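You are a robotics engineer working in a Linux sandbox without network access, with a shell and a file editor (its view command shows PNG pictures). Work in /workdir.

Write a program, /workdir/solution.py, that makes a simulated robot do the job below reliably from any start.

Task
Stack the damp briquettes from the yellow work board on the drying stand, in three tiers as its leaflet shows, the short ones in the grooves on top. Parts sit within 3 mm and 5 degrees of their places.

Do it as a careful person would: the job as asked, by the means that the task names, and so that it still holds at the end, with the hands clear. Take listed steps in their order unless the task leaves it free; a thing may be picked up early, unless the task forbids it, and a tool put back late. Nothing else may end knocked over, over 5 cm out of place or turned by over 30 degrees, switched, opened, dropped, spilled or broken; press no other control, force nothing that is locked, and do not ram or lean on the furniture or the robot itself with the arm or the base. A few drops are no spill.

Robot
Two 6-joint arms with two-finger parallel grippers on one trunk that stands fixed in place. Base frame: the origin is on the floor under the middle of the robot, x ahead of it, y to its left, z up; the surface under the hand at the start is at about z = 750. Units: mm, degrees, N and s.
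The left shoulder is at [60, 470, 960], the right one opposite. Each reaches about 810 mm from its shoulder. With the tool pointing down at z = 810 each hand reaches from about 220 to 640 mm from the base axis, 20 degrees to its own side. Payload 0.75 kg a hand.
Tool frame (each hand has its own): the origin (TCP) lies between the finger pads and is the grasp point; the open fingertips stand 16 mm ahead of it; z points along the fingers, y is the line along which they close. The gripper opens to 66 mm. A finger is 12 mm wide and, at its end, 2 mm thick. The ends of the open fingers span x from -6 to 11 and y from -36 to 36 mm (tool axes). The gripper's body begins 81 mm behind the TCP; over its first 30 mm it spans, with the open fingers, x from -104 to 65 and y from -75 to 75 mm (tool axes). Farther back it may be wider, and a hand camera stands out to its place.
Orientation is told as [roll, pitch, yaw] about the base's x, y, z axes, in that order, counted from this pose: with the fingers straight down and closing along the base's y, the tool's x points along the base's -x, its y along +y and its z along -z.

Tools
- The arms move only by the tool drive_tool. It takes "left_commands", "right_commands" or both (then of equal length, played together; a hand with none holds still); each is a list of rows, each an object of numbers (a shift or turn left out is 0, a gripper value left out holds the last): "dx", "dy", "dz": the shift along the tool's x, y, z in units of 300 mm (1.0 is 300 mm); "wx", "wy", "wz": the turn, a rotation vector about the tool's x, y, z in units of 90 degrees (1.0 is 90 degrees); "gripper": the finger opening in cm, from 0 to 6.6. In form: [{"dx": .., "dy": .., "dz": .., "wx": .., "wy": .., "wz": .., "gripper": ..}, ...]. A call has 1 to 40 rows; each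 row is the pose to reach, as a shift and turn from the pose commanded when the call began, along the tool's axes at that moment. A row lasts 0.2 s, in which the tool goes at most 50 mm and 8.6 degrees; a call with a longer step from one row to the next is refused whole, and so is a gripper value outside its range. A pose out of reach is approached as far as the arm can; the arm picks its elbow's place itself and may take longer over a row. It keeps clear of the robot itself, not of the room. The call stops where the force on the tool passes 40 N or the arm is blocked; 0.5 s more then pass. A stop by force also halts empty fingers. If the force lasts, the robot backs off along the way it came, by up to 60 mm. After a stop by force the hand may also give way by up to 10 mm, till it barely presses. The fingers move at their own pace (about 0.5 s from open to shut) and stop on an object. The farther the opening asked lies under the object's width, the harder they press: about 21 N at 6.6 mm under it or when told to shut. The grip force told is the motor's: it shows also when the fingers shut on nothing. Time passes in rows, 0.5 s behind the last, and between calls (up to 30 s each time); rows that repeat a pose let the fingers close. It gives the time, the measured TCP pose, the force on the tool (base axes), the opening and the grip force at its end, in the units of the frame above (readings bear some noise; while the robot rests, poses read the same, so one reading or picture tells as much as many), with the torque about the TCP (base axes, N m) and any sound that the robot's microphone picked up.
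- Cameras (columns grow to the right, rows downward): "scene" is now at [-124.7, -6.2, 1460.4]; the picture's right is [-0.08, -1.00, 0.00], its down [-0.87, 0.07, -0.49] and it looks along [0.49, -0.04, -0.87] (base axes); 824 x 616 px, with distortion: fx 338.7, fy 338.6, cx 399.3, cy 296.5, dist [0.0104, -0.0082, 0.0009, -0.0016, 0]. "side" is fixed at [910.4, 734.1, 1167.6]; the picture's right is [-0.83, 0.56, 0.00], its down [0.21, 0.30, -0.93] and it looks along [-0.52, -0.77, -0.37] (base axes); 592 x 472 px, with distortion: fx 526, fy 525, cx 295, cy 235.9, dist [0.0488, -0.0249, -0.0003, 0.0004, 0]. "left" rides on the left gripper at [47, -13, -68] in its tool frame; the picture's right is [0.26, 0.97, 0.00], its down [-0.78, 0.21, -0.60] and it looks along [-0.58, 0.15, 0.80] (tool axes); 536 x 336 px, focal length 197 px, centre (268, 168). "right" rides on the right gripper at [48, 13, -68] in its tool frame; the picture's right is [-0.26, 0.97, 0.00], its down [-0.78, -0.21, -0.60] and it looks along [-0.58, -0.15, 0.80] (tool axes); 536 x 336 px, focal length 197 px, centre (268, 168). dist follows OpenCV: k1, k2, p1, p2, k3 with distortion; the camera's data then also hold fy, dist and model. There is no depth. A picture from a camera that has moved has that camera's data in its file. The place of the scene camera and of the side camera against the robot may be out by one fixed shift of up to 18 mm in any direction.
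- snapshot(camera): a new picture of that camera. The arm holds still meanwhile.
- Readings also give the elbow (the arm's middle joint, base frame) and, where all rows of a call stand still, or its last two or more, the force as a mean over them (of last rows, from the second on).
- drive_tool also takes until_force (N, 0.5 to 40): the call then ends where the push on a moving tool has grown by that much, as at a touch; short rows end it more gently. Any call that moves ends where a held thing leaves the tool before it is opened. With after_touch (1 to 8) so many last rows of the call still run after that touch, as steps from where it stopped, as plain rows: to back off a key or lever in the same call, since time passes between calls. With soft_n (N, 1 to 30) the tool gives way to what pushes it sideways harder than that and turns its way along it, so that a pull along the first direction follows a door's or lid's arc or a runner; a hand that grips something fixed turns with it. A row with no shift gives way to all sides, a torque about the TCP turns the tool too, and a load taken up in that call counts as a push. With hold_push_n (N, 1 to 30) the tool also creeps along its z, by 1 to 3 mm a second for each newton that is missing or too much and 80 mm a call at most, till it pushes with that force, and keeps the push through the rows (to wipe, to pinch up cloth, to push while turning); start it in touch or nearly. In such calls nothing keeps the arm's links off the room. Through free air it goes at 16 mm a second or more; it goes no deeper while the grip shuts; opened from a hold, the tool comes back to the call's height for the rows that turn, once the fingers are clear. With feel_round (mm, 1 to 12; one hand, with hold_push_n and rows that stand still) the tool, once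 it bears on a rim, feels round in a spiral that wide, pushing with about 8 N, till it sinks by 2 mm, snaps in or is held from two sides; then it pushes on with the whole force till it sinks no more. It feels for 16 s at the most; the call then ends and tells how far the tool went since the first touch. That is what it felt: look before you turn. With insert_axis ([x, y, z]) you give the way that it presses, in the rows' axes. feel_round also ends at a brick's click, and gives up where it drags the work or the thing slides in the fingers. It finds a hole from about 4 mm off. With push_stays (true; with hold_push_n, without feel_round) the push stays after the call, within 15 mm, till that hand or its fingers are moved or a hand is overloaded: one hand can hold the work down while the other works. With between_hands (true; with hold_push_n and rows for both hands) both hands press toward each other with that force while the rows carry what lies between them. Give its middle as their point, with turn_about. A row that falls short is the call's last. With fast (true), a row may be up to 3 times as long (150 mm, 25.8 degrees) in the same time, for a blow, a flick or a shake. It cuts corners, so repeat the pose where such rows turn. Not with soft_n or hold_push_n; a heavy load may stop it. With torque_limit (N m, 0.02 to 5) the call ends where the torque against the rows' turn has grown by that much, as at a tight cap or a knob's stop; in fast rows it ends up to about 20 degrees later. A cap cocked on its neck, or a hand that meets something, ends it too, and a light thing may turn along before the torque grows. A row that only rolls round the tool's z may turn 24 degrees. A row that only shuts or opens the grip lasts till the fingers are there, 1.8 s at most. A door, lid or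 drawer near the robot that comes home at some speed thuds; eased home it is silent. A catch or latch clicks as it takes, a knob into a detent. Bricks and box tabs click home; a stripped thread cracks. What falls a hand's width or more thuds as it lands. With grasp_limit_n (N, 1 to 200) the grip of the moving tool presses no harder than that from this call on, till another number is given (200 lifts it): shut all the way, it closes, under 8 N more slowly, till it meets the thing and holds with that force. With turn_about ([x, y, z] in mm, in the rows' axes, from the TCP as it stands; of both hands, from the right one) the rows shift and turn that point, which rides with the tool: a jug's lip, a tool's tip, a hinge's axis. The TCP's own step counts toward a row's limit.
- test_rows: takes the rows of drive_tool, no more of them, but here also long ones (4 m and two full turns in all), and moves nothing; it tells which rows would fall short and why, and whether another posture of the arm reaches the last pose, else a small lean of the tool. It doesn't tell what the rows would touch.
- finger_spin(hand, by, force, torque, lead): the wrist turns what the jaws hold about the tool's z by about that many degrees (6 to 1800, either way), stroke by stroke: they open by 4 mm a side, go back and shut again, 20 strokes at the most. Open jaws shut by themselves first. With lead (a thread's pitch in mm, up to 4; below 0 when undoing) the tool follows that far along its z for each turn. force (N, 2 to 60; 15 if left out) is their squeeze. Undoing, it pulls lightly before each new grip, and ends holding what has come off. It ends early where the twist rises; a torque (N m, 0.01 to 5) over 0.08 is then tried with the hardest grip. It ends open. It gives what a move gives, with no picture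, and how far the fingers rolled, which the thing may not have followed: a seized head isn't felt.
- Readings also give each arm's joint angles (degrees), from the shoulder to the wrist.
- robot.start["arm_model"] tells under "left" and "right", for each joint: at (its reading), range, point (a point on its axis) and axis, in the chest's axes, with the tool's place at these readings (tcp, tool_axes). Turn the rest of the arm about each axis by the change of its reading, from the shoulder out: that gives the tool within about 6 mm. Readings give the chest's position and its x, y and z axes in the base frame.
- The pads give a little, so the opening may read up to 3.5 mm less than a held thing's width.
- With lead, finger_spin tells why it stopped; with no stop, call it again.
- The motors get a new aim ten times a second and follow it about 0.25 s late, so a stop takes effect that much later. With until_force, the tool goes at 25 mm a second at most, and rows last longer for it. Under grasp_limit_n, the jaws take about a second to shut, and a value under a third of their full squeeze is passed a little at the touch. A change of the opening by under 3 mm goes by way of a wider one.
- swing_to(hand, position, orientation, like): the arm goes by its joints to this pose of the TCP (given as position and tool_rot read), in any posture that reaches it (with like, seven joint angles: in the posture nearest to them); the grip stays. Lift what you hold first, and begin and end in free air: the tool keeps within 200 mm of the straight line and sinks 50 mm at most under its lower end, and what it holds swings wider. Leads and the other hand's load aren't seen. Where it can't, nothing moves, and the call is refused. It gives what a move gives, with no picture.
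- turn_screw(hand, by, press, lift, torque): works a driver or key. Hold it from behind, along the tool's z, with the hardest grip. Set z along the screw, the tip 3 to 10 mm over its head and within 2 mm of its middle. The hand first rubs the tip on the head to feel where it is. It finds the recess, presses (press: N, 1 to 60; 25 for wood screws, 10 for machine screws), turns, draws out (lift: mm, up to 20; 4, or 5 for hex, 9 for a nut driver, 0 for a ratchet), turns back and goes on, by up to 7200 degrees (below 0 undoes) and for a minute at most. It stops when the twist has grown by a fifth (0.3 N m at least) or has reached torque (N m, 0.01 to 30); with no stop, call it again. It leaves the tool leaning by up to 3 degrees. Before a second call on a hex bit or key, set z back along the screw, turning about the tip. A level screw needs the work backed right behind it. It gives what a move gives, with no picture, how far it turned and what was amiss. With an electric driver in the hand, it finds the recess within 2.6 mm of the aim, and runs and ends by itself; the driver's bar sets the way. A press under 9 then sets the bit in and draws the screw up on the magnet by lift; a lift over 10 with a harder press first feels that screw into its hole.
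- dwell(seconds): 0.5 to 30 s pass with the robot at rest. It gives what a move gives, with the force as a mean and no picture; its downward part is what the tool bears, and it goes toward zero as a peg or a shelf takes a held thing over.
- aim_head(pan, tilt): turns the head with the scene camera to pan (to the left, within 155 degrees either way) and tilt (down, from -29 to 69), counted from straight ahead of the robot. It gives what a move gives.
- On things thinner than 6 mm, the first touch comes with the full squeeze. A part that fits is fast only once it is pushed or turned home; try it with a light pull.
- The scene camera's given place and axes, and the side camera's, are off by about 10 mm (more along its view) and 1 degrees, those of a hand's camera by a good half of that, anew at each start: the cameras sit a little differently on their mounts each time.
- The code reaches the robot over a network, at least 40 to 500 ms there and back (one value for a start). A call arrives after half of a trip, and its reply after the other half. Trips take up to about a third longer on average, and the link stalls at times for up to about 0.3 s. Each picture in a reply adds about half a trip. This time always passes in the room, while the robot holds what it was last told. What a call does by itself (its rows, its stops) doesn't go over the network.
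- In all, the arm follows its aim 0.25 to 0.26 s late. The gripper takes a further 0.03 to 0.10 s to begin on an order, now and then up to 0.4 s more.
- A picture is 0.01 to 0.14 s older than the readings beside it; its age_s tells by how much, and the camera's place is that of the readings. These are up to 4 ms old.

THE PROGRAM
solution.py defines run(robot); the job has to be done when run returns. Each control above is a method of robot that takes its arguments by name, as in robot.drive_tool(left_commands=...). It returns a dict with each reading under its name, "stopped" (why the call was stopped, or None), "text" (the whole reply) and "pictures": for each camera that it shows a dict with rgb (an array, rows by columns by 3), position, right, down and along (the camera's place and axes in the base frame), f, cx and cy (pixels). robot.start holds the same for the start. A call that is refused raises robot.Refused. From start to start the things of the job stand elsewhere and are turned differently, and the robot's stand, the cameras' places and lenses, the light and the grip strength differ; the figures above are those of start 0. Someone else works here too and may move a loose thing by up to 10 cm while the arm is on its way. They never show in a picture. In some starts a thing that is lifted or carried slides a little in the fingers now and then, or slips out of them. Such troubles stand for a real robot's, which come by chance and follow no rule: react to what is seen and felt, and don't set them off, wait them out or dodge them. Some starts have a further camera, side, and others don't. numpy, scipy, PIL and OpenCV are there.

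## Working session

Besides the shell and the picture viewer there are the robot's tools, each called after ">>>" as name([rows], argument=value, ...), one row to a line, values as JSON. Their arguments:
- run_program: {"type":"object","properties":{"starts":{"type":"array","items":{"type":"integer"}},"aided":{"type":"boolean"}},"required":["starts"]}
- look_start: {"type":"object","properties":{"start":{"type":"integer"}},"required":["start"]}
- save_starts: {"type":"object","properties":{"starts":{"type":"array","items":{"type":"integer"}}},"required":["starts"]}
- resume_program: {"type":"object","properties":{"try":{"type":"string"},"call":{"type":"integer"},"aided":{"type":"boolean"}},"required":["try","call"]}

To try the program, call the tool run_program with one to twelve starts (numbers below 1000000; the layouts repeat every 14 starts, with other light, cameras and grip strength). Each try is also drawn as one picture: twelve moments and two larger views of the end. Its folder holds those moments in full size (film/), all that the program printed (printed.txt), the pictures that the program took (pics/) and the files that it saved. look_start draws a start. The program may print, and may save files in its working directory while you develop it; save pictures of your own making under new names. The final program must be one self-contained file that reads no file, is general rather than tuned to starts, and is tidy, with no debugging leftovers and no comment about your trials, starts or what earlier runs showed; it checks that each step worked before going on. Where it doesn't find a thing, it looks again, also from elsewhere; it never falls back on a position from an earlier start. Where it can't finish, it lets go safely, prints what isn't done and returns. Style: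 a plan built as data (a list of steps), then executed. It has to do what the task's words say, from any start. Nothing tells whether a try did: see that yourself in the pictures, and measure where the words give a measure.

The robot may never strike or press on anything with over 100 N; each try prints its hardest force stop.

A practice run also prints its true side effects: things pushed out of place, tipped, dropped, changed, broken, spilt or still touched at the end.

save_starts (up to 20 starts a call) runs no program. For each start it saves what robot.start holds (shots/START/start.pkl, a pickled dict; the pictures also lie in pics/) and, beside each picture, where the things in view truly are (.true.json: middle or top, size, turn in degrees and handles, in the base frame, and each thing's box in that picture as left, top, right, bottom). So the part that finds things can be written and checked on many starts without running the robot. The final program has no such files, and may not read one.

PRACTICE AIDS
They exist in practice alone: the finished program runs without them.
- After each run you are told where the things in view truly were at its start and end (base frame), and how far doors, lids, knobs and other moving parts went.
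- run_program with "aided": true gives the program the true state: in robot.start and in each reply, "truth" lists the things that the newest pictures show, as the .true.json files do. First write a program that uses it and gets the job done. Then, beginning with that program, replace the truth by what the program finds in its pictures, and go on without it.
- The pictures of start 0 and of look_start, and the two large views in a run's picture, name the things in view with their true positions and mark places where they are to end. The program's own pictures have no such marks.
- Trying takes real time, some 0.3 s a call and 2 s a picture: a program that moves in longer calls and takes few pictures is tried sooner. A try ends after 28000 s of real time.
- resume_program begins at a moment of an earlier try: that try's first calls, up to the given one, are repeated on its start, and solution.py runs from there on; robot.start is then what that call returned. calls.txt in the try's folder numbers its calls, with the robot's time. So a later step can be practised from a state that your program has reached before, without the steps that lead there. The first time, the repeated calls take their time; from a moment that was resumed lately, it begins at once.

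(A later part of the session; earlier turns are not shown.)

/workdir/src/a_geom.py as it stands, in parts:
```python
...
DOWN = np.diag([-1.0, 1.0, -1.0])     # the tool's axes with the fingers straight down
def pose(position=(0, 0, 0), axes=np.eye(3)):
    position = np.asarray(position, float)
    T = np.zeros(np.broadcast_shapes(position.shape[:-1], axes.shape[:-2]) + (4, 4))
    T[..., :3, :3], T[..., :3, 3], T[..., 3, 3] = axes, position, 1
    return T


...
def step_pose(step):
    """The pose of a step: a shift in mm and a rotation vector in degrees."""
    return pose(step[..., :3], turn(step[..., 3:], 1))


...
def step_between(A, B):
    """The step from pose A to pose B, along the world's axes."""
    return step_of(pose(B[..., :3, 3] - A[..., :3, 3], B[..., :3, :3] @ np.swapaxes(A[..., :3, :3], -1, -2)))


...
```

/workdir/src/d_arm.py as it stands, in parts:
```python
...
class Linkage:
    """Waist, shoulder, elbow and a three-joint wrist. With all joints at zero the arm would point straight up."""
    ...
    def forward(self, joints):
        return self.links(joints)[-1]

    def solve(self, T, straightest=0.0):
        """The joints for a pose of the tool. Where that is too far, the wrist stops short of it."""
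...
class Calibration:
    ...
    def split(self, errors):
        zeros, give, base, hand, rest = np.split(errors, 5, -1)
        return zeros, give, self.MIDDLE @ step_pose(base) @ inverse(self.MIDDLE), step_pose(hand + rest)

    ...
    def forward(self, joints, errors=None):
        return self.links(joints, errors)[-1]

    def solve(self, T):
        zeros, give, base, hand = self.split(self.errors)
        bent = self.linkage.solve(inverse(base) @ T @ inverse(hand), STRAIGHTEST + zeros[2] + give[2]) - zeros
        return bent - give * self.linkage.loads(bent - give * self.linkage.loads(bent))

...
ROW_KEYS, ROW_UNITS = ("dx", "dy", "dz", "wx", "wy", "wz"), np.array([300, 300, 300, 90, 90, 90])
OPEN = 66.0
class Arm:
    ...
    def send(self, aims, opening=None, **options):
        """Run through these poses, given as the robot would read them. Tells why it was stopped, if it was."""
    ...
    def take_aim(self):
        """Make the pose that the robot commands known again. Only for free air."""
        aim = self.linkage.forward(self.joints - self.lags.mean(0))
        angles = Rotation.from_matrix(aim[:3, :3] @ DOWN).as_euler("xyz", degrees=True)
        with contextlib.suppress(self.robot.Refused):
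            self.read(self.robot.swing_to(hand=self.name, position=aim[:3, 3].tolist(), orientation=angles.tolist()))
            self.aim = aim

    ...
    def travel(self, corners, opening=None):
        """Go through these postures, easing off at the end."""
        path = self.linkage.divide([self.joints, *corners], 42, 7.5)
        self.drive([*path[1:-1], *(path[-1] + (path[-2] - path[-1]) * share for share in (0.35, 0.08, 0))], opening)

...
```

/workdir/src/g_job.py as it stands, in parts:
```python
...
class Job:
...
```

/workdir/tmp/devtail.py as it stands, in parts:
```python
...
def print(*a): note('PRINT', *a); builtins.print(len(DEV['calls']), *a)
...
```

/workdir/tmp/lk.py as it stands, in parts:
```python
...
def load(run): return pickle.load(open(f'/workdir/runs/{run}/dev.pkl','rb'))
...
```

```bash
cd /workdir/tmp && cat > q9.py <<'E'
import glob,sys,numpy as np
cats={}; miss={}
for r in sorted(glob.glob('../runs/%s*'%sys.argv[1])):
    last={'l':np.zeros(6),'r':np.zeros(6)}; prevn={'l':0,'r':0}; what=''; k1=0
    for l in open(r+'/log.txt'):
        w=l.split()
        if len(w)<4: continue
        if w[2]=='STOP': break
        if w[2] in('PUT','TAKE'): what=w[2]+w[4]
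        if w[2]!='drive': continue
        h=w[3]; n=int(w[4]); m=np.array(w[6:12],float); dq=np.array(w[13:19],float); err=np.array(w[20:26],float)
        if np.abs(err).max()>3: break
        k1=k1+1 if n==1 else 0
        if what=='PUTlong': miss.setdefault('n%d'%n if 1<n<5 else 'settle%d'%min(k1,5) if n==1 else 'long',[]).append(m)
        if n==1 and what in('PUTlong','TAKElong'):
            for j in range(6):
                s=np.sign(dq[j]); c='still' if s==0 else 'same' if s==last[h][j] else 'rev'
                cats.setdefault((j,c),[]).append(err[j]*(s if s else last[h][j]))
        last[h]=np.where(dq!=0,np.sign(dq),last[h])
for j in range(6): print(j,' | '.join('%s n%d mean %.2f sd %.2f p10 %.2f p90 %.2f'%(c,len(v),np.mean(v),np.std(v),*np.percentile(v,[10,90])) for c in('still','same','rev') for v in [cats[j,c]]))
for k,v in sorted(miss.items()): print(k,len(v),'mean',np.mean(v,0).round(1),'sd',np.std(v,0).round(2))
E
python3 q9.py 011
```

```text
0 still n96 mean -0.00 sd 0.03 p10 -0.04 p90 0.04 | same n308 mean 0.00 sd 0.10 p10 -0.10 p90 0.13 | rev n166 mean -0.04 sd 0.14 p10 -0.17 p90 0.13
1 still n74 mean 0.01 sd 0.05 p10 -0.05 p90 0.08 | same n362 mean 0.01 sd 0.13 p10 -0.13 p90 0.17 | rev n134 mean -0.02 sd 0.18 p10 -0.19 p90 0.20
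2 still n107 mean -0.02 sd 0.16 p10 -0.15 p90 0.09 | same n312 mean 0.07 sd 0.19 p10 -0.12 p90 0.32 | rev n151 mean 0.12 sd 0.33 p10 -0.17 p90 0.48
3 still n120 mean -0.01 sd 0.12 p10 -0.14 p90 0.10 | same n253 mean 0.07 sd 0.20 p10 -0.13 p90 0.34 | rev n197 mean 0.03 sd 0.17 p10 -0.14 p90 0.27
4 still n29 mean -0.06 sd 0.17 p10 -0.27 p90 0.19 | same n390 mean 0.06 sd 0.25 p10 -0.24 p90 0.39 | rev n151 mean 0.05 sd 0.31 p10 -0.26 p90 0.44
5 still n112 mean 0.00 sd 0.16 p10 -0.17 p90 0.19 | same n235 mean 0.09 sd 0.24 p10 -0.14 p90 0.42 | rev n223 mean 0.03 sd 0.21 p10 -0.21 p90 0.30
long 392 mean [-1.   0.1  1.3 -0.  -0.3  0. ] sd [1.68 1.64 4.04 0.57 0.57 0.24]
n3 15 mean [ 0.7 -0.3 -1.3 -0.1  0.2 -0. ] sd [1.34 1.7  2.58 0.31 0.34 0.26]
n4 115 mean [ 0.3  0.1 -0.2 -0.   0.   0. ] sd [1.32 1.   1.24 0.18 0.2  0.22]
settle1 131 mean [ 0.3 -0.1 -0.3 -0.   0.   0. ] sd [0.96 0.8  1.   0.23 0.17 0.18]
settle2 92 mean [ 0.1  0.  -0.   0.  -0.   0. ] sd [0.81 0.93 1.29 0.19 0.18 0.19]
settle3 80 mean [ 0.1 -0.2 -0.2 -0.1  0.  -0. ] sd [0.81 0.74 1.   0.22 0.19 0.17]
settle4 27 mean [ 0.   0.2  0.2  0.  -0.  -0. ] sd [0.65 0.69 1.18 0.22 0.15 0.16]
settle5 64 mean [ 0.2  0.1 -0.1  0.  -0.  -0. ] sd [0.8  0.77 0.94 0.21 0.15 0.18]
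```

```bash
cd /workdir/tmp && cat > aims.py <<'E'
from lk import *
def series(D,hand):
    """per drive call of that hand: (call, clock, aim joints rows, read joints, raw angles)"""
    L=Linkage(D['start'],hand); aim=None; out=[]
    for i,(n,kw,rep) in enumerate(D['calls']):
        if n=='swing_to' and kw['hand']==hand:
            aim=pose(kw['position'],Rotation.from_euler('xyz',kw['orientation'],degrees=True).as_matrix()@DOWN); continue
        if n!='drive_tool' or hand+'_commands' not in kw or aim is None: continue
        if rep['stopped']: break
        rows=np.array([[r[k] for k in ROW_KEYS] for r in kw[hand+'_commands']])*ROW_UNITS; A=aim@step_pose(rows); aim=A[-1]
        T=pose(rep[hand+'_position'],Rotation.from_euler('xyz',rep[hand+'_tool_rot'],degrees=True).as_matrix()@DOWN)
        out.append((i+1,rep['clock'],L.solve(A),L.solve(T),np.array(rep[hand+'_joint angles'])[[0,1,3,4,5,6]]))
    return out
if __name__=='__main__':
    np.set_printoptions(precision=2,suppress=True,linewidth=200,floatmode='fixed',sign=' ')
    D=load(sys.argv[1]); S=series(D,sys.argv[2])
    for p,s in zip(S[:-1],S[1:]):
        if int(sys.argv[3])<=s[0]<=int(sys.argv[4]): print(s[0],'%.1f'%(s[1]-p[1]),len(s[2]),'dAim',s[2][-1]-p[2][-1],'dq',s[3]-p[3],'lag',s[3]-s[2][-1])
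E
OMP_NUM_THREADS=1 python3 aims.py 011_start29 right 243 290
```

```text
243 1.1 2 dAim [ 0.31 -0.17 -0.15  0.97  0.63 -0.98] dq [ 0.15  0.04 -0.05  0.27  0.75 -0.17] lag [-0.06  0.68  0.41 -0.46  0.02  0.46]
244 1.1 2 dAim [ 0.11 -0.03 -0.30 -0.32 -0.32 -0.09] dq [ 0.19  0.04 -0.20 -0.14 -0.06 -0.26] lag [ 0.02  0.74  0.52 -0.28  0.28  0.29]
245 2.0 6 dAim [-0.08  0.15  0.10 -0.14  0.19  0.36] dq [ 0.08 -0.03 -0.02  0.03 -0.09  0.35] lag [ 0.18  0.56  0.40 -0.11 -0.01  0.28]
246 1.9 6 dAim [ 0.06 -4.09 -0.70 -2.14  4.34  2.96] dq [-0.09 -2.54 -0.45 -1.93  4.31  2.35] lag [ 0.03  2.11  0.65  0.10 -0.04 -0.33]
248 5.7 20 dAim [ 10.43  13.20 -40.91 -23.43  20.15 115.39] dq [ 10.32  11.65 -41.39 -23.26  20.16 115.35] lag [-0.09  0.56  0.16  0.28 -0.03 -0.37]
250 2.6 5 dAim [-0.12  1.39  2.52 -0.11 -3.56  0.19] dq [ 0.01  1.36  3.07 -0.45 -3.62  0.50] lag [ 0.04  0.52  0.71 -0.07 -0.08 -0.06]
251 1.1 2 dAim [ 0.15  0.22 -0.01  0.48 -0.69 -0.45] dq [ 0.05  0.26 -0.14  0.21 -0.41 -0.25] lag [-0.06  0.56  0.59 -0.34  0.20  0.15]
252 1.1 2 dAim [-0.26 -0.69 -0.05  0.05 -0.12  0.29] dq [ 0.01  0.06 -0.12  0.29 -0.17  0.27] lag [ 0.21  1.32  0.51 -0.10  0.15  0.12]
253 1.1 2 dAim [-0.06  0.06 -0.04 -0.27  0.43 -0.26] dq [-0.09 -0.09  0.15  0.01  0.24 -0.16] lag [ 0.18  1.16  0.71  0.18 -0.04  0.22]
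255 2.0 3 dAim [ 0.12 -0.09  0.15  0.16 -0.09  0.06] dq [-0.06  0.02 -0.11 -0.08  0.04 -0.04] lag [ 0.00  1.28  0.44 -0.06  0.09  0.12]
256 2.1 7 dAim [ 0.52 -5.58  1.23  0.19  3.77 -0.04] dq [ 0.38 -4.62  0.71  0.09  3.49  0.03] lag [-0.13  2.25 -0.07 -0.16 -0.20  0.19]
258 4.7 15 dAim [-55.97 -33.51  19.32   3.35  24.03 -58.10] dq [-56.18 -34.51  19.25   3.51  24.29 -58.57] lag [-0.34  1.24 -0.14  0.01  0.07 -0.28]
259 3.7 15 dAim [-43.71 -25.28  17.94   2.38  15.13 -45.11] dq [-43.45 -25.80  18.26   2.21  14.48 -44.96] lag [-0.08  0.72  0.18 -0.16 -0.58 -0.14]
261 8.2 13 dAim [ 51.25  32.81 -25.48   9.05 -12.27  -9.29] dq [ 51.47  32.62 -26.05   8.81 -10.75  -8.73] lag [ 0.14  0.53 -0.39 -0.39  0.93  0.42]
262 3.3 13 dAim [ 25.67  23.34   5.57   7.01 -30.13 -10.85] dq [ 25.34  22.87   6.61   7.53 -31.28 -11.61] lag [-0.20  0.07  0.65  0.13 -0.21 -0.34]
264 2.7 6 dAim [ 1.15  4.65 -0.94  0.56 -4.72  0.33] dq [ 1.06  5.15 -1.11  0.38 -3.83  0.46] lag [-0.28  0.57  0.48 -0.04  0.68 -0.20]
266 2.4 5 dAim [ 0.78  3.41 -0.36  0.79 -4.15 -0.28] dq [ 0.98  3.14 -0.04  0.67 -4.56 -0.01] lag [-0.09  0.30  0.80 -0.16  0.27  0.07]
267 1.2 2 dAim [-0.02  0.37  0.32 -0.48 -0.48 -0.03] dq [ 0.03  0.42 -0.06 -0.06 -0.55  0.09] lag [-0.03  0.35  0.42  0.26  0.21  0.18]
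268 1.9 6 dAim [ 0.03 -0.34 -0.19  0.21  0.37  0.21] dq [ 0.04 -0.03  0.08 -0.10 -0.18 -0.10] lag [-0.02  0.66  0.68 -0.04 -0.35 -0.13]
269 2.0 6 dAim [ 0.02 -3.53 -0.85 -1.24  3.97  1.49] dq [-0.00 -1.97 -0.66 -1.21  4.18  1.67] lag [-0.04  2.22  0.87 -0.00 -0.14  0.05]
271 3.8 11 dAim [ 15.02   9.03 -37.70 -14.61  24.24  78.89] dq [ 15.11   7.73 -37.96 -14.28  24.37  78.41] lag [ 0.05  0.92  0.62  0.32 -0.01 -0.43]
272 2.7 10 dAim [ 8.38  4.34 -5.48 -7.65 -3.77 44.05] dq [ 8.52  5.88 -6.32 -7.96 -3.26 44.35] lag [ 0.20  2.46 -0.23  0.01  0.50 -0.14]
274 2.8 5 dAim [-0.30  2.20  3.89 -0.06 -4.20  0.34] dq [-0.29  0.53  3.88  0.01 -4.08  0.52] lag [ 0.20  0.80 -0.24  0.08  0.62  0.04]
275 1.1 2 dAim [-0.03  0.21  0.08 -0.06 -0.30 -0.18] dq [ 0.04  0.16  0.09 -0.12 -0.29  0.09] lag [ 0.27  0.75 -0.23  0.02  0.63  0.31]
276 1.1 2 dAim [-0.05 -0.84  0.04  0.09 -0.06 -0.15] dq [-0.12 -0.01  0.25  0.03 -0.25 -0.10] lag [ 0.20  1.58 -0.03 -0.04  0.44  0.36]
278 5.9 18 dAim [-54.63 -41.45  24.86   3.77  25.28 -57.17] dq [-54.96 -41.76  25.71   3.83  24.47 -57.37] lag [-0.12  1.27  0.82  0.02 -0.37  0.16]
279 4.1 17 dAim [-47.28 -34.40  36.26   2.65   6.09 -47.50] dq [-47.51 -34.99  35.54   2.68   6.22 -48.22] lag [-0.35  0.68  0.10  0.06 -0.24 -0.56]
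281 7.6 17 dAim [ 58.50  44.70 -45.21  -3.40  -8.67  58.95] dq [ 59.19  44.27 -43.79  -3.30  -8.21  59.60] lag [ 0.34  0.24  1.52  0.16  0.22  0.10]
282 4.2 17 dAim [ 43.95  30.90 -19.65  -2.91 -18.27  45.87] dq [ 43.84  32.80 -21.39  -2.95 -17.95  45.60] lag [ 0.23  2.14 -0.21  0.11  0.53 -0.17]
284 2.5 4 dAim [-0.43 -0.55  3.71 -0.25 -4.14  0.37] dq [-0.51 -0.17  3.67 -0.25 -4.04  0.56] lag [ 0.14  2.52 -0.25  0.11  0.64  0.02]
285 1.2 2 dAim [ 0.08 -0.04 -0.35 -0.04 -0.19 -0.21] dq [-0.02 -0.18  0.38 -0.15 -0.59 -0.00] lag [ 0.04  2.38  0.48 -0.01  0.24  0.23]
286 1.1 2 dAim [ 0.07 -0.10  0.38  0.05  0.39 -0.16] dq [-0.00  0.01  0.04  0.02  0.02 -0.20] lag [-0.03  2.49  0.14 -0.04 -0.13  0.19]
287 1.1 2 dAim [ 0.06 -0.10 -0.34  0.07 -0.20  0.20] dq [ 0.03 -0.11  0.15 -0.01  0.19  0.05] lag [-0.06  2.48  0.63 -0.12  0.26  0.05]
289 6.2 18 dAim [-54.86 -40.46  25.40   3.71  25.20 -57.36] dq [-54.97 -41.45  25.00   3.80  24.83 -57.47] lag [-0.17  1.49  0.22 -0.03 -0.11 -0.06]
290 4.2 17 dAim [-47.31 -34.40  36.26   2.70   5.97 -47.48] dq [-47.06 -35.48  36.43   2.50   5.98 -47.41] lag [ 0.08  0.41  0.40 -0.24 -0.11  0.01]
```

```bash
cd /workdir/tmp && cat > q10.py <<'E'
from aims import *
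np.set_printoptions(precision=3,suppress=True,linewidth=200)
for run,h in (('011_start29','right'),('011_start28','left')):
    D=load(run); S=series(D,h); L=Linkage(D['start'],h)
    q=np.array([s[3] for s in S]); raw=np.array([s[4] for s in S]); d=q-raw
    small=[k for k in range(1,len(S)) if np.abs(q[k]-q[k-1]).max()<1.5]
    print(run,'ik-raw mean',d.mean(0),'sd',d.std(0),'sd of change',np.std([d[k]-d[k-1] for k in small],0))
    # held long: reading change vs truth change
    E=[]
    for k in small:
        a,b=(D['calls'][S[j][0]-1][2] for j in (k-1,k))
        if 33<a[h+'_gripper_width']<36 and 33<b[h+'_gripper_width']<36:
            pa,pb=np.array(a[h+'_position']),np.array(b[h+'_position'])
            ta,tb=(min((np.array(t['centre']) for t in r['truth']),key=lambda c:np.linalg.norm(c-p)) for r,p in((a,pa),(b,pb)))
            E.append(np.r_[pb-pa,tb-ta])
    E=np.array(E); print(len(E),'sd read change',E[:,:3].std(0),'sd truth change',E[:,3:].std(0),'sd diff',(E[:,:3]-E[:,3:]).std(0),'(rounding alone: 0.41)')
E
OMP_NUM_THREADS=1 python3 q10.py; cat h3.py; cat ../build.py
```

```text
011_start29 ik-raw mean [ -0.001  11.24  -11.286  -0.016   0.036   0.062] sd [0.036 0.05  0.078 0.081 0.072 0.08 ] sd of change [0.043 0.059 0.093 0.092 0.091 0.092]
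26 sd read change [1.185 1.309 3.002] sd truth change [0.891 1.387 2.993] sd diff [0.663 0.546 1.195] (rounding alone: 0.41)
011_start28 ik-raw mean [-72.048  11.199 -11.22   -8.16   -0.008   7.905] sd [ 49.432   0.043   0.062  19.247   0.064 122.185] sd of change [0.317 0.054 0.086 0.336 0.084 0.464]
15 sd read change [1.016 1.008 2.656] sd truth change [0.966 1.123 2.587] sd diff [0.406 0.34  0.428] (rounding alone: 0.41)
PLAN[:] = [Step("first tier", LONG, PLAN[0].places[:1])]
import sys,glob
src='\n\n'.join(open(f).read().strip('\n')+'\n' for f in ['src/%s.py'%m for m in ('a_geom','b_shapes','c_view','c2_search','d_arm','e_world','f_plan','g_job')])
if 'final' not in sys.argv:
    src+=open('tmp/devtail.py').read()
    for a in sys.argv[1:]: src+='\n'+open(a).read()
open('solution.py','w').write(src); compile(src,'solution.py','exec'); print(src.count('\n'),'lines')
```

```bash
cd /workdir && cp -r src src_011 && cat > tmp/h4.py <<'E'
def HOOK(robot):
    job = Job(robot); arm = job.arms[0]
    here = arm.linkage.forward(arm.joints)
    arm.travel([arm.linkage.solve(pose((330, 130, 1010), DOWN))], OPEN); arm.take_aim()
    arm.travel([arm.linkage.solve(pose((330, 130, 980), DOWN))], OPEN)
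    def steps(step, n, rows=2):
        for _ in range(n):
            arm.send(np.array([arm.aim @ step_pose(np.array(step, float))] * rows))
    steps([0] * 6, 8)
    steps([0, 0, 0.7, 0, 0, 0], 12)
    steps([0, 0.5, 0, 0, 0, 0], 12)
    steps([0.5, 0, 0, 0, 0, 0], 12)
    steps([0, 0, 0.7, 0, 0, 0], 10, 6)
    steps([0, 0, 0.7, 0, 0, 0], 10, 1)
    steps([0, 0, 0.05, 0, 0, 0], 10, 2)
    steps([0] * 6, 6, 10)
E
python3 build.py tmp/h4.py
```

```text
1751 lines
```

>>> run_program(starts=[28], aided=true)

```text
start 28: the program ran to its end; ended at 116 s after 83 calls; force stops 0; side effects: none; picture: runs/012_start28/film.png
truly, at the start (base frame, mm): long damp briquette middle [274.0, 329.0, 776.0], turned -92.0 degrees; long damp briquette middle [330.0, 329.0, 776.0], turned 90.0 degrees; long damp briquette middle [386.0, 329.0, 776.0], turned -88.0 degrees; long damp briquette middle [442.0, 329.0, 776.0], turned -91.0 degrees; notched rail middle [423.0, 109.0, 794.0], turned -90.0 degrees; notched rail middle [470.0, 109.0, 794.0], turned -90.0 degrees; long damp briquette middle [498.0, 329.0, 776.0], turned 91.0 degrees; long damp briquette middle [554.0, 329.0, 776.0], turned -92.0 degrees; long damp briquette middle [274.0, -111.0, 776.0], turned -90.0 degrees; long damp briquette middle [330.0, -111.0, 776.0], turned 92.0 degrees; notched rail middle [557.0, 113.0, 794.0], turned -88.0 degrees; notched rail middle [641.0, -24.0, 785.0], turned -91.0 degrees; long damp briquette middle [386.0, -111.0, 776.0], turned -91.0 degrees; long damp briquette middle [305.0, -321.0, 767.0], turned -68.0 degrees; long damp briquette middle [498.0, -111.0, 776.0], turned 88.0 degrees; long damp briquette middle [554.0, -111.0, 776.0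], turned -90.0 degrees
truly, at the end (base frame, mm): long damp briquette middle [274.0, 329.0, 776.0], turned -92.0 degrees; long damp briquette middle [330.0, 329.0, 776.0], turned 90.0 degrees; long damp briquette middle [386.0, 329.0, 776.0], turned -88.0 degrees; long damp briquette middle [442.0, 329.0, 776.0], turned -91.0 degrees; notched rail middle [423.0, 109.0, 794.0], turned -90.0 degrees; notched rail middle [470.0, 109.0, 794.0], turned -90.0 degrees; long damp briquette middle [498.0, 329.0, 776.0], turned 91.0 degrees; long damp briquette middle [554.0, 329.0, 776.0], turned -92.0 degrees; long damp briquette middle [274.0, -111.0, 776.0], turned -90.0 degrees; long damp briquette middle [330.0, -111.0, 776.0], turned 92.0 degrees; notched rail middle [557.0, 113.0, 794.0], turned -88.0 degrees; notched rail middle [641.0, -24.0, 785.0], turned -91.0 degrees; long damp briquette middle [386.0, -111.0, 776.0], turned -91.0 degrees; long damp briquette middle [305.0, -321.0, 767.0], turned -68.0 degrees; long damp briquette middle [498.0, -111.0, 776.0], turned 88.0 degrees; long damp briquette middle [554.0, -111.0, 776.0], turned -90.0 degrees
```

```bash
cd /workdir/tmp && cat > q11.py <<'E'
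from aims import *
np.set_printoptions(precision=2,suppress=True,linewidth=200,floatmode='fixed',sign=' ')
D=load('012_start28'); S=series(D,'left'); L=Linkage(D['start'],'left')
for p,s in zip(S[:-1],S[1:]):
    print(s[0],len(s[2]),'aim',step_between(L.forward(p[2][-1]),L.forward(s[2][-1]))[:3].round(1),'move',step_between(L.forward(p[3]),L.forward(s[3])),'lag',s[3]-s[2][-1],s[4][1:3])
E
OMP_NUM_THREADS=1 python3 q11.py
```

```text
4 2 aim [ 0.00  0.00  0.00] move [-0.10  0.10 -0.30  0.00  0.00 -0.00] lag [-0.06  0.37  0.11 -0.02  0.00 -0.23] [ 16.00  84.40]
5 2 aim [ 0.00  0.00  0.00] move [ 0.30  0.10 -0.30 -0.00 -0.00  0.00] lag [-0.02  0.40  0.12 -0.02 -0.04 -0.19] [ 16.00  84.50]
6 2 aim [ 0.00  0.00  0.00] move [-0.10  0.00 -0.20 -0.00  0.10  0.00] lag [ 0.01  0.44  0.11 -0.10 -0.00 -0.15] [ 16.00  84.50]
7 2 aim [ 0.00  0.00  0.00] move [ 0.00  0.10 -0.20  0.10  0.00 -0.00] lag [-0.01  0.48  0.08 -0.04  0.06 -0.18] [ 16.00  84.50]
8 2 aim [ 0.00  0.00  0.00] move [-0.30  0.10 -0.20 -0.00 -0.00 -0.00] lag [-0.04  0.44  0.18 -0.04 -0.00 -0.21] [ 16.10  84.50]
9 2 aim [ 0.00  0.00  0.00] move [-0.10  0.10 -0.20  0.00  0.00 -0.00] lag [-0.04  0.42  0.25 -0.04 -0.05 -0.21] [ 16.10  84.50]
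10 2 aim [ 0.00  0.00  0.00] move [ 0.00 -0.00 -0.20 -0.00 -0.00 -0.00] lag [-0.04  0.42  0.28 -0.04 -0.08 -0.21] [ 16.10  84.60]
11 2 aim [ 0.00  0.00  0.00] move [ 0.00 -0.00 -0.10  0.00  0.00  0.00] lag [-0.04  0.43  0.29 -0.04 -0.10 -0.21] [ 16.10  84.60]
12 2 aim [ 0.00 -0.00 -0.70] move [ 0.40 -0.20 -0.10 -0.00 -0.00 -0.00] lag [-0.01  0.48  0.09 -0.04  0.04 -0.18] [ 16.10  84.60]
13 2 aim [ 0.00 -0.00 -0.70] move [-0.00  0.00 -0.20  0.00  0.00  0.00] lag [-0.01  0.47  0.02 -0.04  0.13 -0.18] [ 16.10  84.60]
14 2 aim [ 0.00 -0.00 -0.70] move [-0.30 -0.30 -0.90 -0.10 -0.00  0.00] lag [-0.04  0.43  0.11 -0.10 -0.00 -0.20] [ 16.10  84.80]
15 2 aim [ 0.00 -0.00 -0.70] move [-0.00  0.10 -0.20  0.00  0.00  0.00] lag [-0.03  0.40  0.07 -0.10  0.08 -0.19] [ 16.10  84.80]
16 2 aim [ 0.00 -0.00 -0.70] move [-0.10  0.40 -1.50  0.10  0.00 -0.00] lag [-0.04  0.41  0.21 -0.04  0.00 -0.21] [ 16.10  85.10]
17 2 aim [ 0.00 -0.00 -0.70] move [-0.20  0.20 -0.80 -0.00  0.10 -0.00] lag [-0.00  0.40  0.24 -0.12  0.04 -0.16] [ 16.20  85.20]
18 2 aim [ 0.00 -0.00 -0.70] move [ 0.00  0.50 -1.20  0.10  0.00 -0.00] lag [ 0.01  0.40  0.34 -0.05  0.02 -0.16] [ 16.20  85.50]
19 2 aim [ 0.00 -0.00 -0.70] move [-0.00  0.00 -0.20  0.00  0.00  0.00] lag [ 0.01  0.38  0.27 -0.05  0.11 -0.16] [ 16.20  85.50]
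20 2 aim [ 0.00 -0.00 -0.70] move [-0.10 -0.10 -0.60 -0.10 -0.00  0.00] lag [ 0.02  0.33  0.33 -0.12  0.03 -0.13] [ 16.20  85.60]
21 2 aim [ 0.00 -0.00 -0.70] move [ 0.10 -0.10 -0.20  0.00 -0.10  0.00] lag [-0.01  0.29  0.28 -0.04  0.05 -0.18] [ 16.20  85.60]
22 2 aim [ 0.00 -0.00 -0.70] move [-0.10 -0.10 -0.90 -0.10 -0.00  0.00] lag [-0.00  0.25  0.38 -0.10 -0.09 -0.16] [ 16.20  85.80]
23 2 aim [ 0.00 -0.00 -0.70] move [ 0.10  0.00 -0.50  0.00  0.00 -0.00] lag [ 0.01  0.26  0.34 -0.10 -0.05 -0.15] [ 16.20  85.90]
24 2 aim [ 0.00  0.50 -0.00] move [-0.30  0.60 -0.90  0.10  0.10 -0.00] lag [-0.01  0.34  0.39 -0.12 -0.05 -0.16] [ 16.20  86.00]
25 2 aim [ 0.00  0.50 -0.00] move [-0.10  0.10 -0.20  0.00  0.00 -0.00] lag [-0.05  0.39  0.35 -0.12 -0.06 -0.20] [ 16.20  86.00]
26 2 aim [ 0.00  0.50 -0.00] move [-0.30  0.40 -0.90  0.20  0.10 -0.00] lag [-0.11  0.55  0.29 -0.07  0.06 -0.27] [ 16.20  86.20]
27 2 aim [ 0.00  0.50 -0.00] move [ 0.30  0.50 -0.20 -0.00 -0.00 -0.00] lag [-0.08  0.60  0.26 -0.07  0.04 -0.24] [ 16.20  86.30]
28 2 aim [ 0.00  0.50 -0.00] move [ 0.10  0.20 -0.20  0.00  0.00  0.00] lag [-0.10  0.66  0.21 -0.07  0.03 -0.26] [ 16.20  86.30]
29 2 aim [ 0.00  0.50 -0.00] move [-0.40  1.00 -1.60  0.10  0.10 -0.10] lag [-0.09  0.70  0.46 -0.08 -0.12 -0.15] [ 16.20  86.60]
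30 2 aim [ 0.00  0.50 -0.00] move [-0.00  0.10 -0.10  0.00  0.00  0.00] lag [-0.12  0.76  0.39 -0.08 -0.11 -0.18] [ 16.20  86.60]
31 2 aim [ 0.00  0.50 -0.00] move [ 0.40  0.40 -0.10  0.00  0.00 -0.00] lag [-0.09  0.83  0.31 -0.08 -0.10 -0.15] [ 16.20  86.70]
32 2 aim [ 0.00  0.50 -0.00] move [-0.20  0.30 -0.60  0.10  0.10 -0.00] lag [-0.12  0.95  0.24 -0.10 -0.02 -0.18] [ 16.20  86.80]
33 2 aim [ 0.00  0.50 -0.00] move [ 0.40  1.10 -0.40 -0.00  0.10  0.10] lag [ 0.00  0.97  0.30 -0.17 -0.02 -0.13] [ 16.20  86.90]
34 2 aim [ 0.00  0.50 -0.00] move [ 0.00  0.10 -0.10  0.10  0.00 -0.00] lag [-0.06  1.09  0.15 -0.11  0.09 -0.21] [ 16.20  86.90]
35 2 aim [ 0.00  0.50 -0.00] move [-0.40  0.70 -0.80  0.00  0.00  0.00] lag [-0.08  1.05  0.37 -0.11 -0.09 -0.23] [ 16.20  87.10]
36 2 aim [-0.50  0.00 -0.00] move [-0.10  0.10  0.00 -0.00 -0.00  0.00] lag [-0.03  1.08  0.32 -0.11 -0.07 -0.18] [ 16.10  87.20]
37 2 aim [-0.50  0.00 -0.00] move [ 0.00  0.00  0.00  0.00  0.00  0.00] lag [ 0.02  1.14  0.23 -0.11 -0.05 -0.13] [ 16.10  87.20]
38 2 aim [-0.50  0.00 -0.00] move [-0.10  0.30 -0.70  0.10  0.10 -0.00] lag [ 0.09  1.27  0.18 -0.13  0.02 -0.05] [ 16.10  87.30]
39 2 aim [-0.50  0.00 -0.00] move [-0.50  0.50 -0.80  0.10  0.00 -0.00] lag [ 0.11  1.28  0.32 -0.06 -0.06 -0.05] [ 16.10  87.50]
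40 2 aim [-0.50  0.00 -0.00] move [-1.00 -0.30 -0.50 -0.00  0.10 -0.10] lag [ 0.06  1.33  0.35 -0.14 -0.07  0.03] [ 16.10  87.70]
41 2 aim [-0.50  0.00 -0.00] move [-0.10  0.10  0.00  0.00  0.00  0.00] lag [ 0.11  1.36  0.30 -0.14 -0.06  0.08] [ 16.00  87.70]
42 2 aim [-0.50  0.00 -0.00] move [-0.10  0.00  0.00 -0.00 -0.00 -0.00] lag [ 0.16  1.41  0.23 -0.14 -0.04  0.12] [ 16.00  87.70]
43 2 aim [-0.50  0.00 -0.00] move [-0.10  0.10  0.00  0.00  0.00 -0.00] lag [ 0.21  1.44  0.18 -0.14 -0.02  0.17] [ 16.00  87.80]
44 2 aim [-0.50  0.00 -0.00] move [-0.10 -0.00  0.10 -0.00 -0.00  0.00] lag [ 0.25  1.49  0.10 -0.14  0.02  0.21] [ 16.00  87.80]
45 2 aim [-0.50  0.00 -0.00] move [-0.80 -0.40 -0.10  0.00  0.00  0.00] lag [ 0.18  1.51  0.08 -0.15  0.01  0.15] [ 16.00  87.80]
46 2 aim [-0.50  0.00 -0.00] move [-0.10  0.10  0.00  0.00  0.00 -0.00] lag [ 0.24  1.55  0.04 -0.15  0.02  0.20] [ 15.90  87.90]
47 2 aim [-0.50  0.00 -0.00] move [-0.80  0.60 -0.90  0.20  0.10 -0.00] lag [ 0.23  1.61  0.12 -0.10  0.09  0.19] [ 15.90  88.10]
48 6 aim [ 0.00 -0.00 -0.70] move [-0.10 -0.00 -0.30 -0.10 -0.10  0.00] lag [ 0.22  1.49  0.22 -0.09 -0.03  0.17] [ 15.80  88.30]
49 6 aim [ 0.00 -0.00 -0.70] move [-0.60  0.70 -0.60  0.00  0.10  0.00] lag [ 0.25  1.36  0.40 -0.16 -0.01  0.22] [ 15.80  88.50]
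50 6 aim [ 0.00 -0.00 -0.70] move [ 0.00 -0.00  0.20 -0.00 -0.10 -0.00] lag [ 0.21  1.28  0.34 -0.09  0.07  0.16] [ 15.70  88.50]
51 6 aim [ 0.00 -0.00 -0.70] move [ 0.20 -0.30  0.00 -0.20 -0.10  0.00] lag [ 0.23  1.17  0.35 -0.13 -0.06  0.19] [ 15.70  88.50]
52 6 aim [ 0.00 -0.00 -0.70] move [-0.30 -0.40 -0.40 -0.00 -0.00  0.00] lag [ 0.17  1.18  0.28 -0.14  0.00  0.13] [ 15.70  88.60]
53 6 aim [ 0.00 -0.00 -0.70] move [-0.10  0.00  0.10 -0.00 -0.00  0.00] lag [ 0.16  1.13  0.19 -0.14  0.14  0.12] [ 15.60  88.60]
54 6 aim [ 0.00 -0.00 -0.70] move [-0.40 -0.20  0.00  0.00  0.00  0.00] lag [ 0.10  1.09  0.13 -0.14  0.25  0.06] [ 15.60  88.60]
55 6 aim [ 0.00 -0.00 -0.70] move [ 0.00  0.00  0.00  0.00  0.00  0.00] lag [ 0.10  1.05  0.03 -0.14  0.38  0.06] [ 15.60  88.70]
56 6 aim [ 0.00 -0.00 -0.70] move [ 0.00  0.10  0.30 -0.00 -0.10 -0.00] lag [ 0.07  0.95 -0.01 -0.06  0.46  0.01] [ 15.60  88.70]
57 6 aim [ 0.00 -0.00 -0.70] move [ 0.20 -0.30 -0.10 -0.10 -0.00  0.00] lag [ 0.10  0.94 -0.12 -0.12  0.50  0.05] [ 15.60  88.70]
58 1 aim [ 0.00 -0.00 -0.70] move [-0.40  0.20 -1.60 -0.00 -0.00  0.00] lag [ 0.07  0.91  0.11 -0.12  0.31  0.03] [ 15.60  89.00]
59 1 aim [ 0.00 -0.00 -0.70] move [ 0.00  0.00 -0.10 -0.00 -0.00 -0.00] lag [ 0.07  0.88  0.03 -0.12  0.41  0.03] [ 15.60  89.00]
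60 1 aim [ 0.00 -0.00 -0.70] move [ 0.30 -0.40  0.00 -0.10 -0.10 -0.10] lag [ 0.06  0.85 -0.06 -0.10  0.40  0.11] [ 15.60  89.10]
61 1 aim [ 0.00 -0.00 -0.70] move [-0.10 -0.10 -0.80 -0.10 -0.10  0.00] lag [ 0.04  0.77  0.08 -0.09  0.20  0.08] [ 15.60  89.20]
62 1 aim [ 0.00 -0.00 -0.70] move [-0.00 -0.00 -0.10  0.10 -0.00 -0.00] lag [ 0.01  0.79 -0.08 -0.02  0.40  0.04] [ 15.60  89.20]
63 1 aim [ 0.00 -0.00 -0.70] move [-0.10  0.00 -0.70 -0.10  0.00  0.00] lag [ 0.03  0.73  0.01 -0.09  0.30  0.07] [ 15.60  89.40]
64 1 aim [ 0.00 -0.00 -0.70] move [-0.00  0.00 -0.40  0.00  0.00 -0.00] lag [ 0.03  0.72 -0.02 -0.09  0.35  0.07] [ 15.60  89.40]
65 1 aim [ 0.00 -0.00 -0.70] move [ 0.10  0.10 -0.80 -0.10 -0.10  0.00] lag [ 0.04  0.63  0.13 -0.07  0.15  0.08] [ 15.60  89.60]
66 1 aim [ 0.00 -0.00 -0.70] move [-0.10  0.00 -0.10 -0.00 -0.00  0.00] lag [ 0.03  0.59  0.07 -0.07  0.25  0.07] [ 15.60  89.60]
67 1 aim [ 0.00 -0.00 -0.70] move [-0.00  0.10 -0.20 -0.00 -0.00 -0.00] lag [ 0.04  0.55  0.03 -0.07  0.33  0.08] [ 15.60  89.70]
68 2 aim [ 0.00 -0.00 -0.00] move [-0.10  0.10 -0.20  0.10 -0.00 -0.00] lag [ 0.01  0.58  0.01 -0.01  0.39  0.03] [ 15.60  89.70]
69 2 aim [ 0.00 -0.00 -0.00] move [ 0.30 -0.10 -0.30  0.00  0.00  0.00] lag [ 0.03  0.64 -0.03 -0.01  0.37  0.05] [ 15.60  89.70]
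70 2 aim [ 0.00 -0.00 -0.00] move [-0.10  0.10 -0.10  0.00  0.10 -0.00] lag [ 0.06  0.66 -0.05 -0.09  0.43  0.11] [ 15.60  89.70]
71 2 aim [ 0.00 -0.00 -0.00] move [ 0.00  0.00 -0.20 -0.00 -0.00 -0.00] lag [ 0.06  0.67 -0.03 -0.09  0.41  0.11] [ 15.60  89.80]
72 2 aim [ 0.00 -0.00 -0.00] move [-0.10  0.10 -0.10  0.00  0.00 -0.00] lag [ 0.06  0.64  0.02 -0.09  0.39  0.11] [ 15.60  89.80]
73 2 aim [ 0.00 -0.00 -0.00] move [ 0.00  0.10 -0.10 -0.00 -0.00  0.00] lag [ 0.07  0.63  0.04 -0.09  0.37  0.12] [ 15.60  89.80]
74 2 aim [ 0.00 -0.00 -0.00] move [-0.30  0.10 -0.20 -0.00 -0.00 -0.00] lag [ 0.05  0.59  0.13 -0.09  0.32  0.09] [ 15.60  89.80]
75 2 aim [ 0.00 -0.00 -0.00] move [-0.10  0.10 -0.10  0.00  0.00 -0.00] lag [ 0.04  0.57  0.18 -0.09  0.30  0.09] [ 15.60  89.80]
76 2 aim [ 0.00 -0.00 -0.00] move [-0.00  0.00 -0.10  0.10 -0.00 -0.00] lag [ 0.02  0.62  0.11 -0.02  0.39  0.05] [ 15.60  89.90]
77 2 aim [ 0.00 -0.00 -0.00] move [-0.00  0.00 -0.10  0.00  0.00 -0.00] lag [ 0.02  0.62  0.12 -0.02  0.38  0.05] [ 15.60  89.90]
78 10 aim [-0.00  0.00  0.00] move [ 0.00  0.10 -0.20 -0.00 -0.00 -0.00] lag [ 0.02  0.62  0.16 -0.02  0.34  0.05] [ 15.60  89.90]
79 10 aim [ 0.00  0.00  0.00] move [ 0.20  0.30 -0.10 -0.00 -0.00 -0.00] lag [ 0.07  0.60  0.20 -0.02  0.31  0.10] [ 15.60  89.90]
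80 10 aim [ 0.00  0.00  0.00] move [-0.00  0.00 -0.10  0.00  0.00  0.00] lag [ 0.07  0.61  0.22 -0.02  0.30  0.10] [ 15.60  89.90]
81 10 aim [ 0.00 -0.00  0.00] move [ 0.00  0.00 -0.10  0.00 -0.00  0.00] lag [ 0.07  0.61  0.23 -0.02  0.28  0.10] [ 15.70  90.00]
82 10 aim [ 0.00 -0.00  0.00] move [ 0.00  0.00 -0.10  0.00  0.00 -0.00] lag [ 0.07  0.62  0.24 -0.02  0.26  0.10] [ 15.70  90.00]
83 10 aim [ 0.00  0.00  0.00] move [ 0.00  0.10 -0.10 -0.00 -0.00 -0.00] lag [ 0.08  0.61  0.27 -0.02  0.24  0.11] [ 15.70  90.00]
```

```bash
cd /workdir && cat > tmp/h4.py <<'E'
def HOOK(robot):
    job = Job(robot); arm = job.arms[0]; L = arm.linkage
    arm.travel([L.solve(pose((330, 130, 1010), DOWN))], OPEN); arm.take_aim()
    arm.travel([L.solve(pose((330, 130, 980), DOWN))], OPEN)
    def steps(step, n, dither):
        for _ in range(n):
            goal = arm.aim @ step_pose(np.array(step, float)); q = L.solve(goal)
            lag = arm.joints[1] - q[1]
            aside = L.forward(q + np.array([0, -0.5 if lag < 1 else 0.5, 0, 0, 0, 0]))
            arm.send(np.array([aside, goal, goal] if dither else [goal] * 3))
    for d in ([0, 0, 1, 0, 0, 0], [0, -1, 0, 0, 0, 0], [1, 0, 0, 0, 0, 0]):
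        d = np.array(d, float)
        for dither in (True, False):
            steps(d * 20, 1, False); steps(d * 0.6, 12, dither)
E
python3 build.py tmp/h4.py
```

```text
1749 lines
```

>>> run_program(starts=[28], aided=true)

```text
start 28: the program ran to its end; ended at 114 s after 81 calls; force stops 0; side effects: none; picture: runs/013_start28/film.png
truly, at the start (base frame, mm): long damp briquette middle [274.0, 329.0, 776.0], turned -92.0 degrees; long damp briquette middle [330.0, 329.0, 776.0], turned 90.0 degrees; long damp briquette middle [386.0, 329.0, 776.0], turned -88.0 degrees; long damp briquette middle [442.0, 329.0, 776.0], turned -91.0 degrees; notched rail middle [423.0, 109.0, 794.0], turned -90.0 degrees; notched rail middle [470.0, 109.0, 794.0], turned -90.0 degrees; long damp briquette middle [498.0, 329.0, 776.0], turned 91.0 degrees; long damp briquette middle [554.0, 329.0, 776.0], turned -92.0 degrees; long damp briquette middle [274.0, -111.0, 776.0], turned -90.0 degrees; long damp briquette middle [330.0, -111.0, 776.0], turned 92.0 degrees; notched rail middle [557.0, 113.0, 794.0], turned -88.0 degrees; notched rail middle [641.0, -24.0, 785.0], turned -91.0 degrees; long damp briquette middle [386.0, -111.0, 776.0], turned -91.0 degrees; long damp briquette middle [305.0, -321.0, 767.0], turned -68.0 degrees; long damp briquette middle [498.0, -111.0, 776.0], turned 88.0 degrees; long damp briquette middle [554.0, -111.0, 776.0], turned -90.0 degrees
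truly, at the end (base frame, mm): long damp briquette middle [274.0, 329.0, 776.0], turned -92.0 degrees; long damp briquette middle [330.0, 329.0, 776.0], turned 90.0 degrees; long damp briquette middle [386.0, 329.0, 776.0], turned -88.0 degrees; long damp briquette middle [442.0, 329.0, 776.0], turned -91.0 degrees; notched rail middle [423.0, 109.0, 794.0], turned -90.0 degrees; notched rail middle [470.0, 109.0, 794.0], turned -90.0 degrees; long damp briquette middle [498.0, 329.0, 776.0], turned 91.0 degrees; long damp briquette middle [554.0, 329.0, 776.0], turned -92.0 degrees; long damp briquette middle [274.0, -111.0, 776.0], turned -90.0 degrees; long damp briquette middle [330.0, -111.0, 776.0], turned 92.0 degrees; notched rail middle [557.0, 113.0, 794.0], turned -88.0 degrees; notched rail middle [641.0, -24.0, 785.0], turned -91.0 degrees; long damp briquette middle [386.0, -111.0, 776.0], turned -91.0 degrees; long damp briquette middle [305.0, -321.0, 767.0], turned -68.0 degrees; long damp briquette middle [498.0, -111.0, 776.0], turned 88.0 degrees; long damp briquette middle [554.0, -111.0, 776.0], turned -90.0 degrees
```

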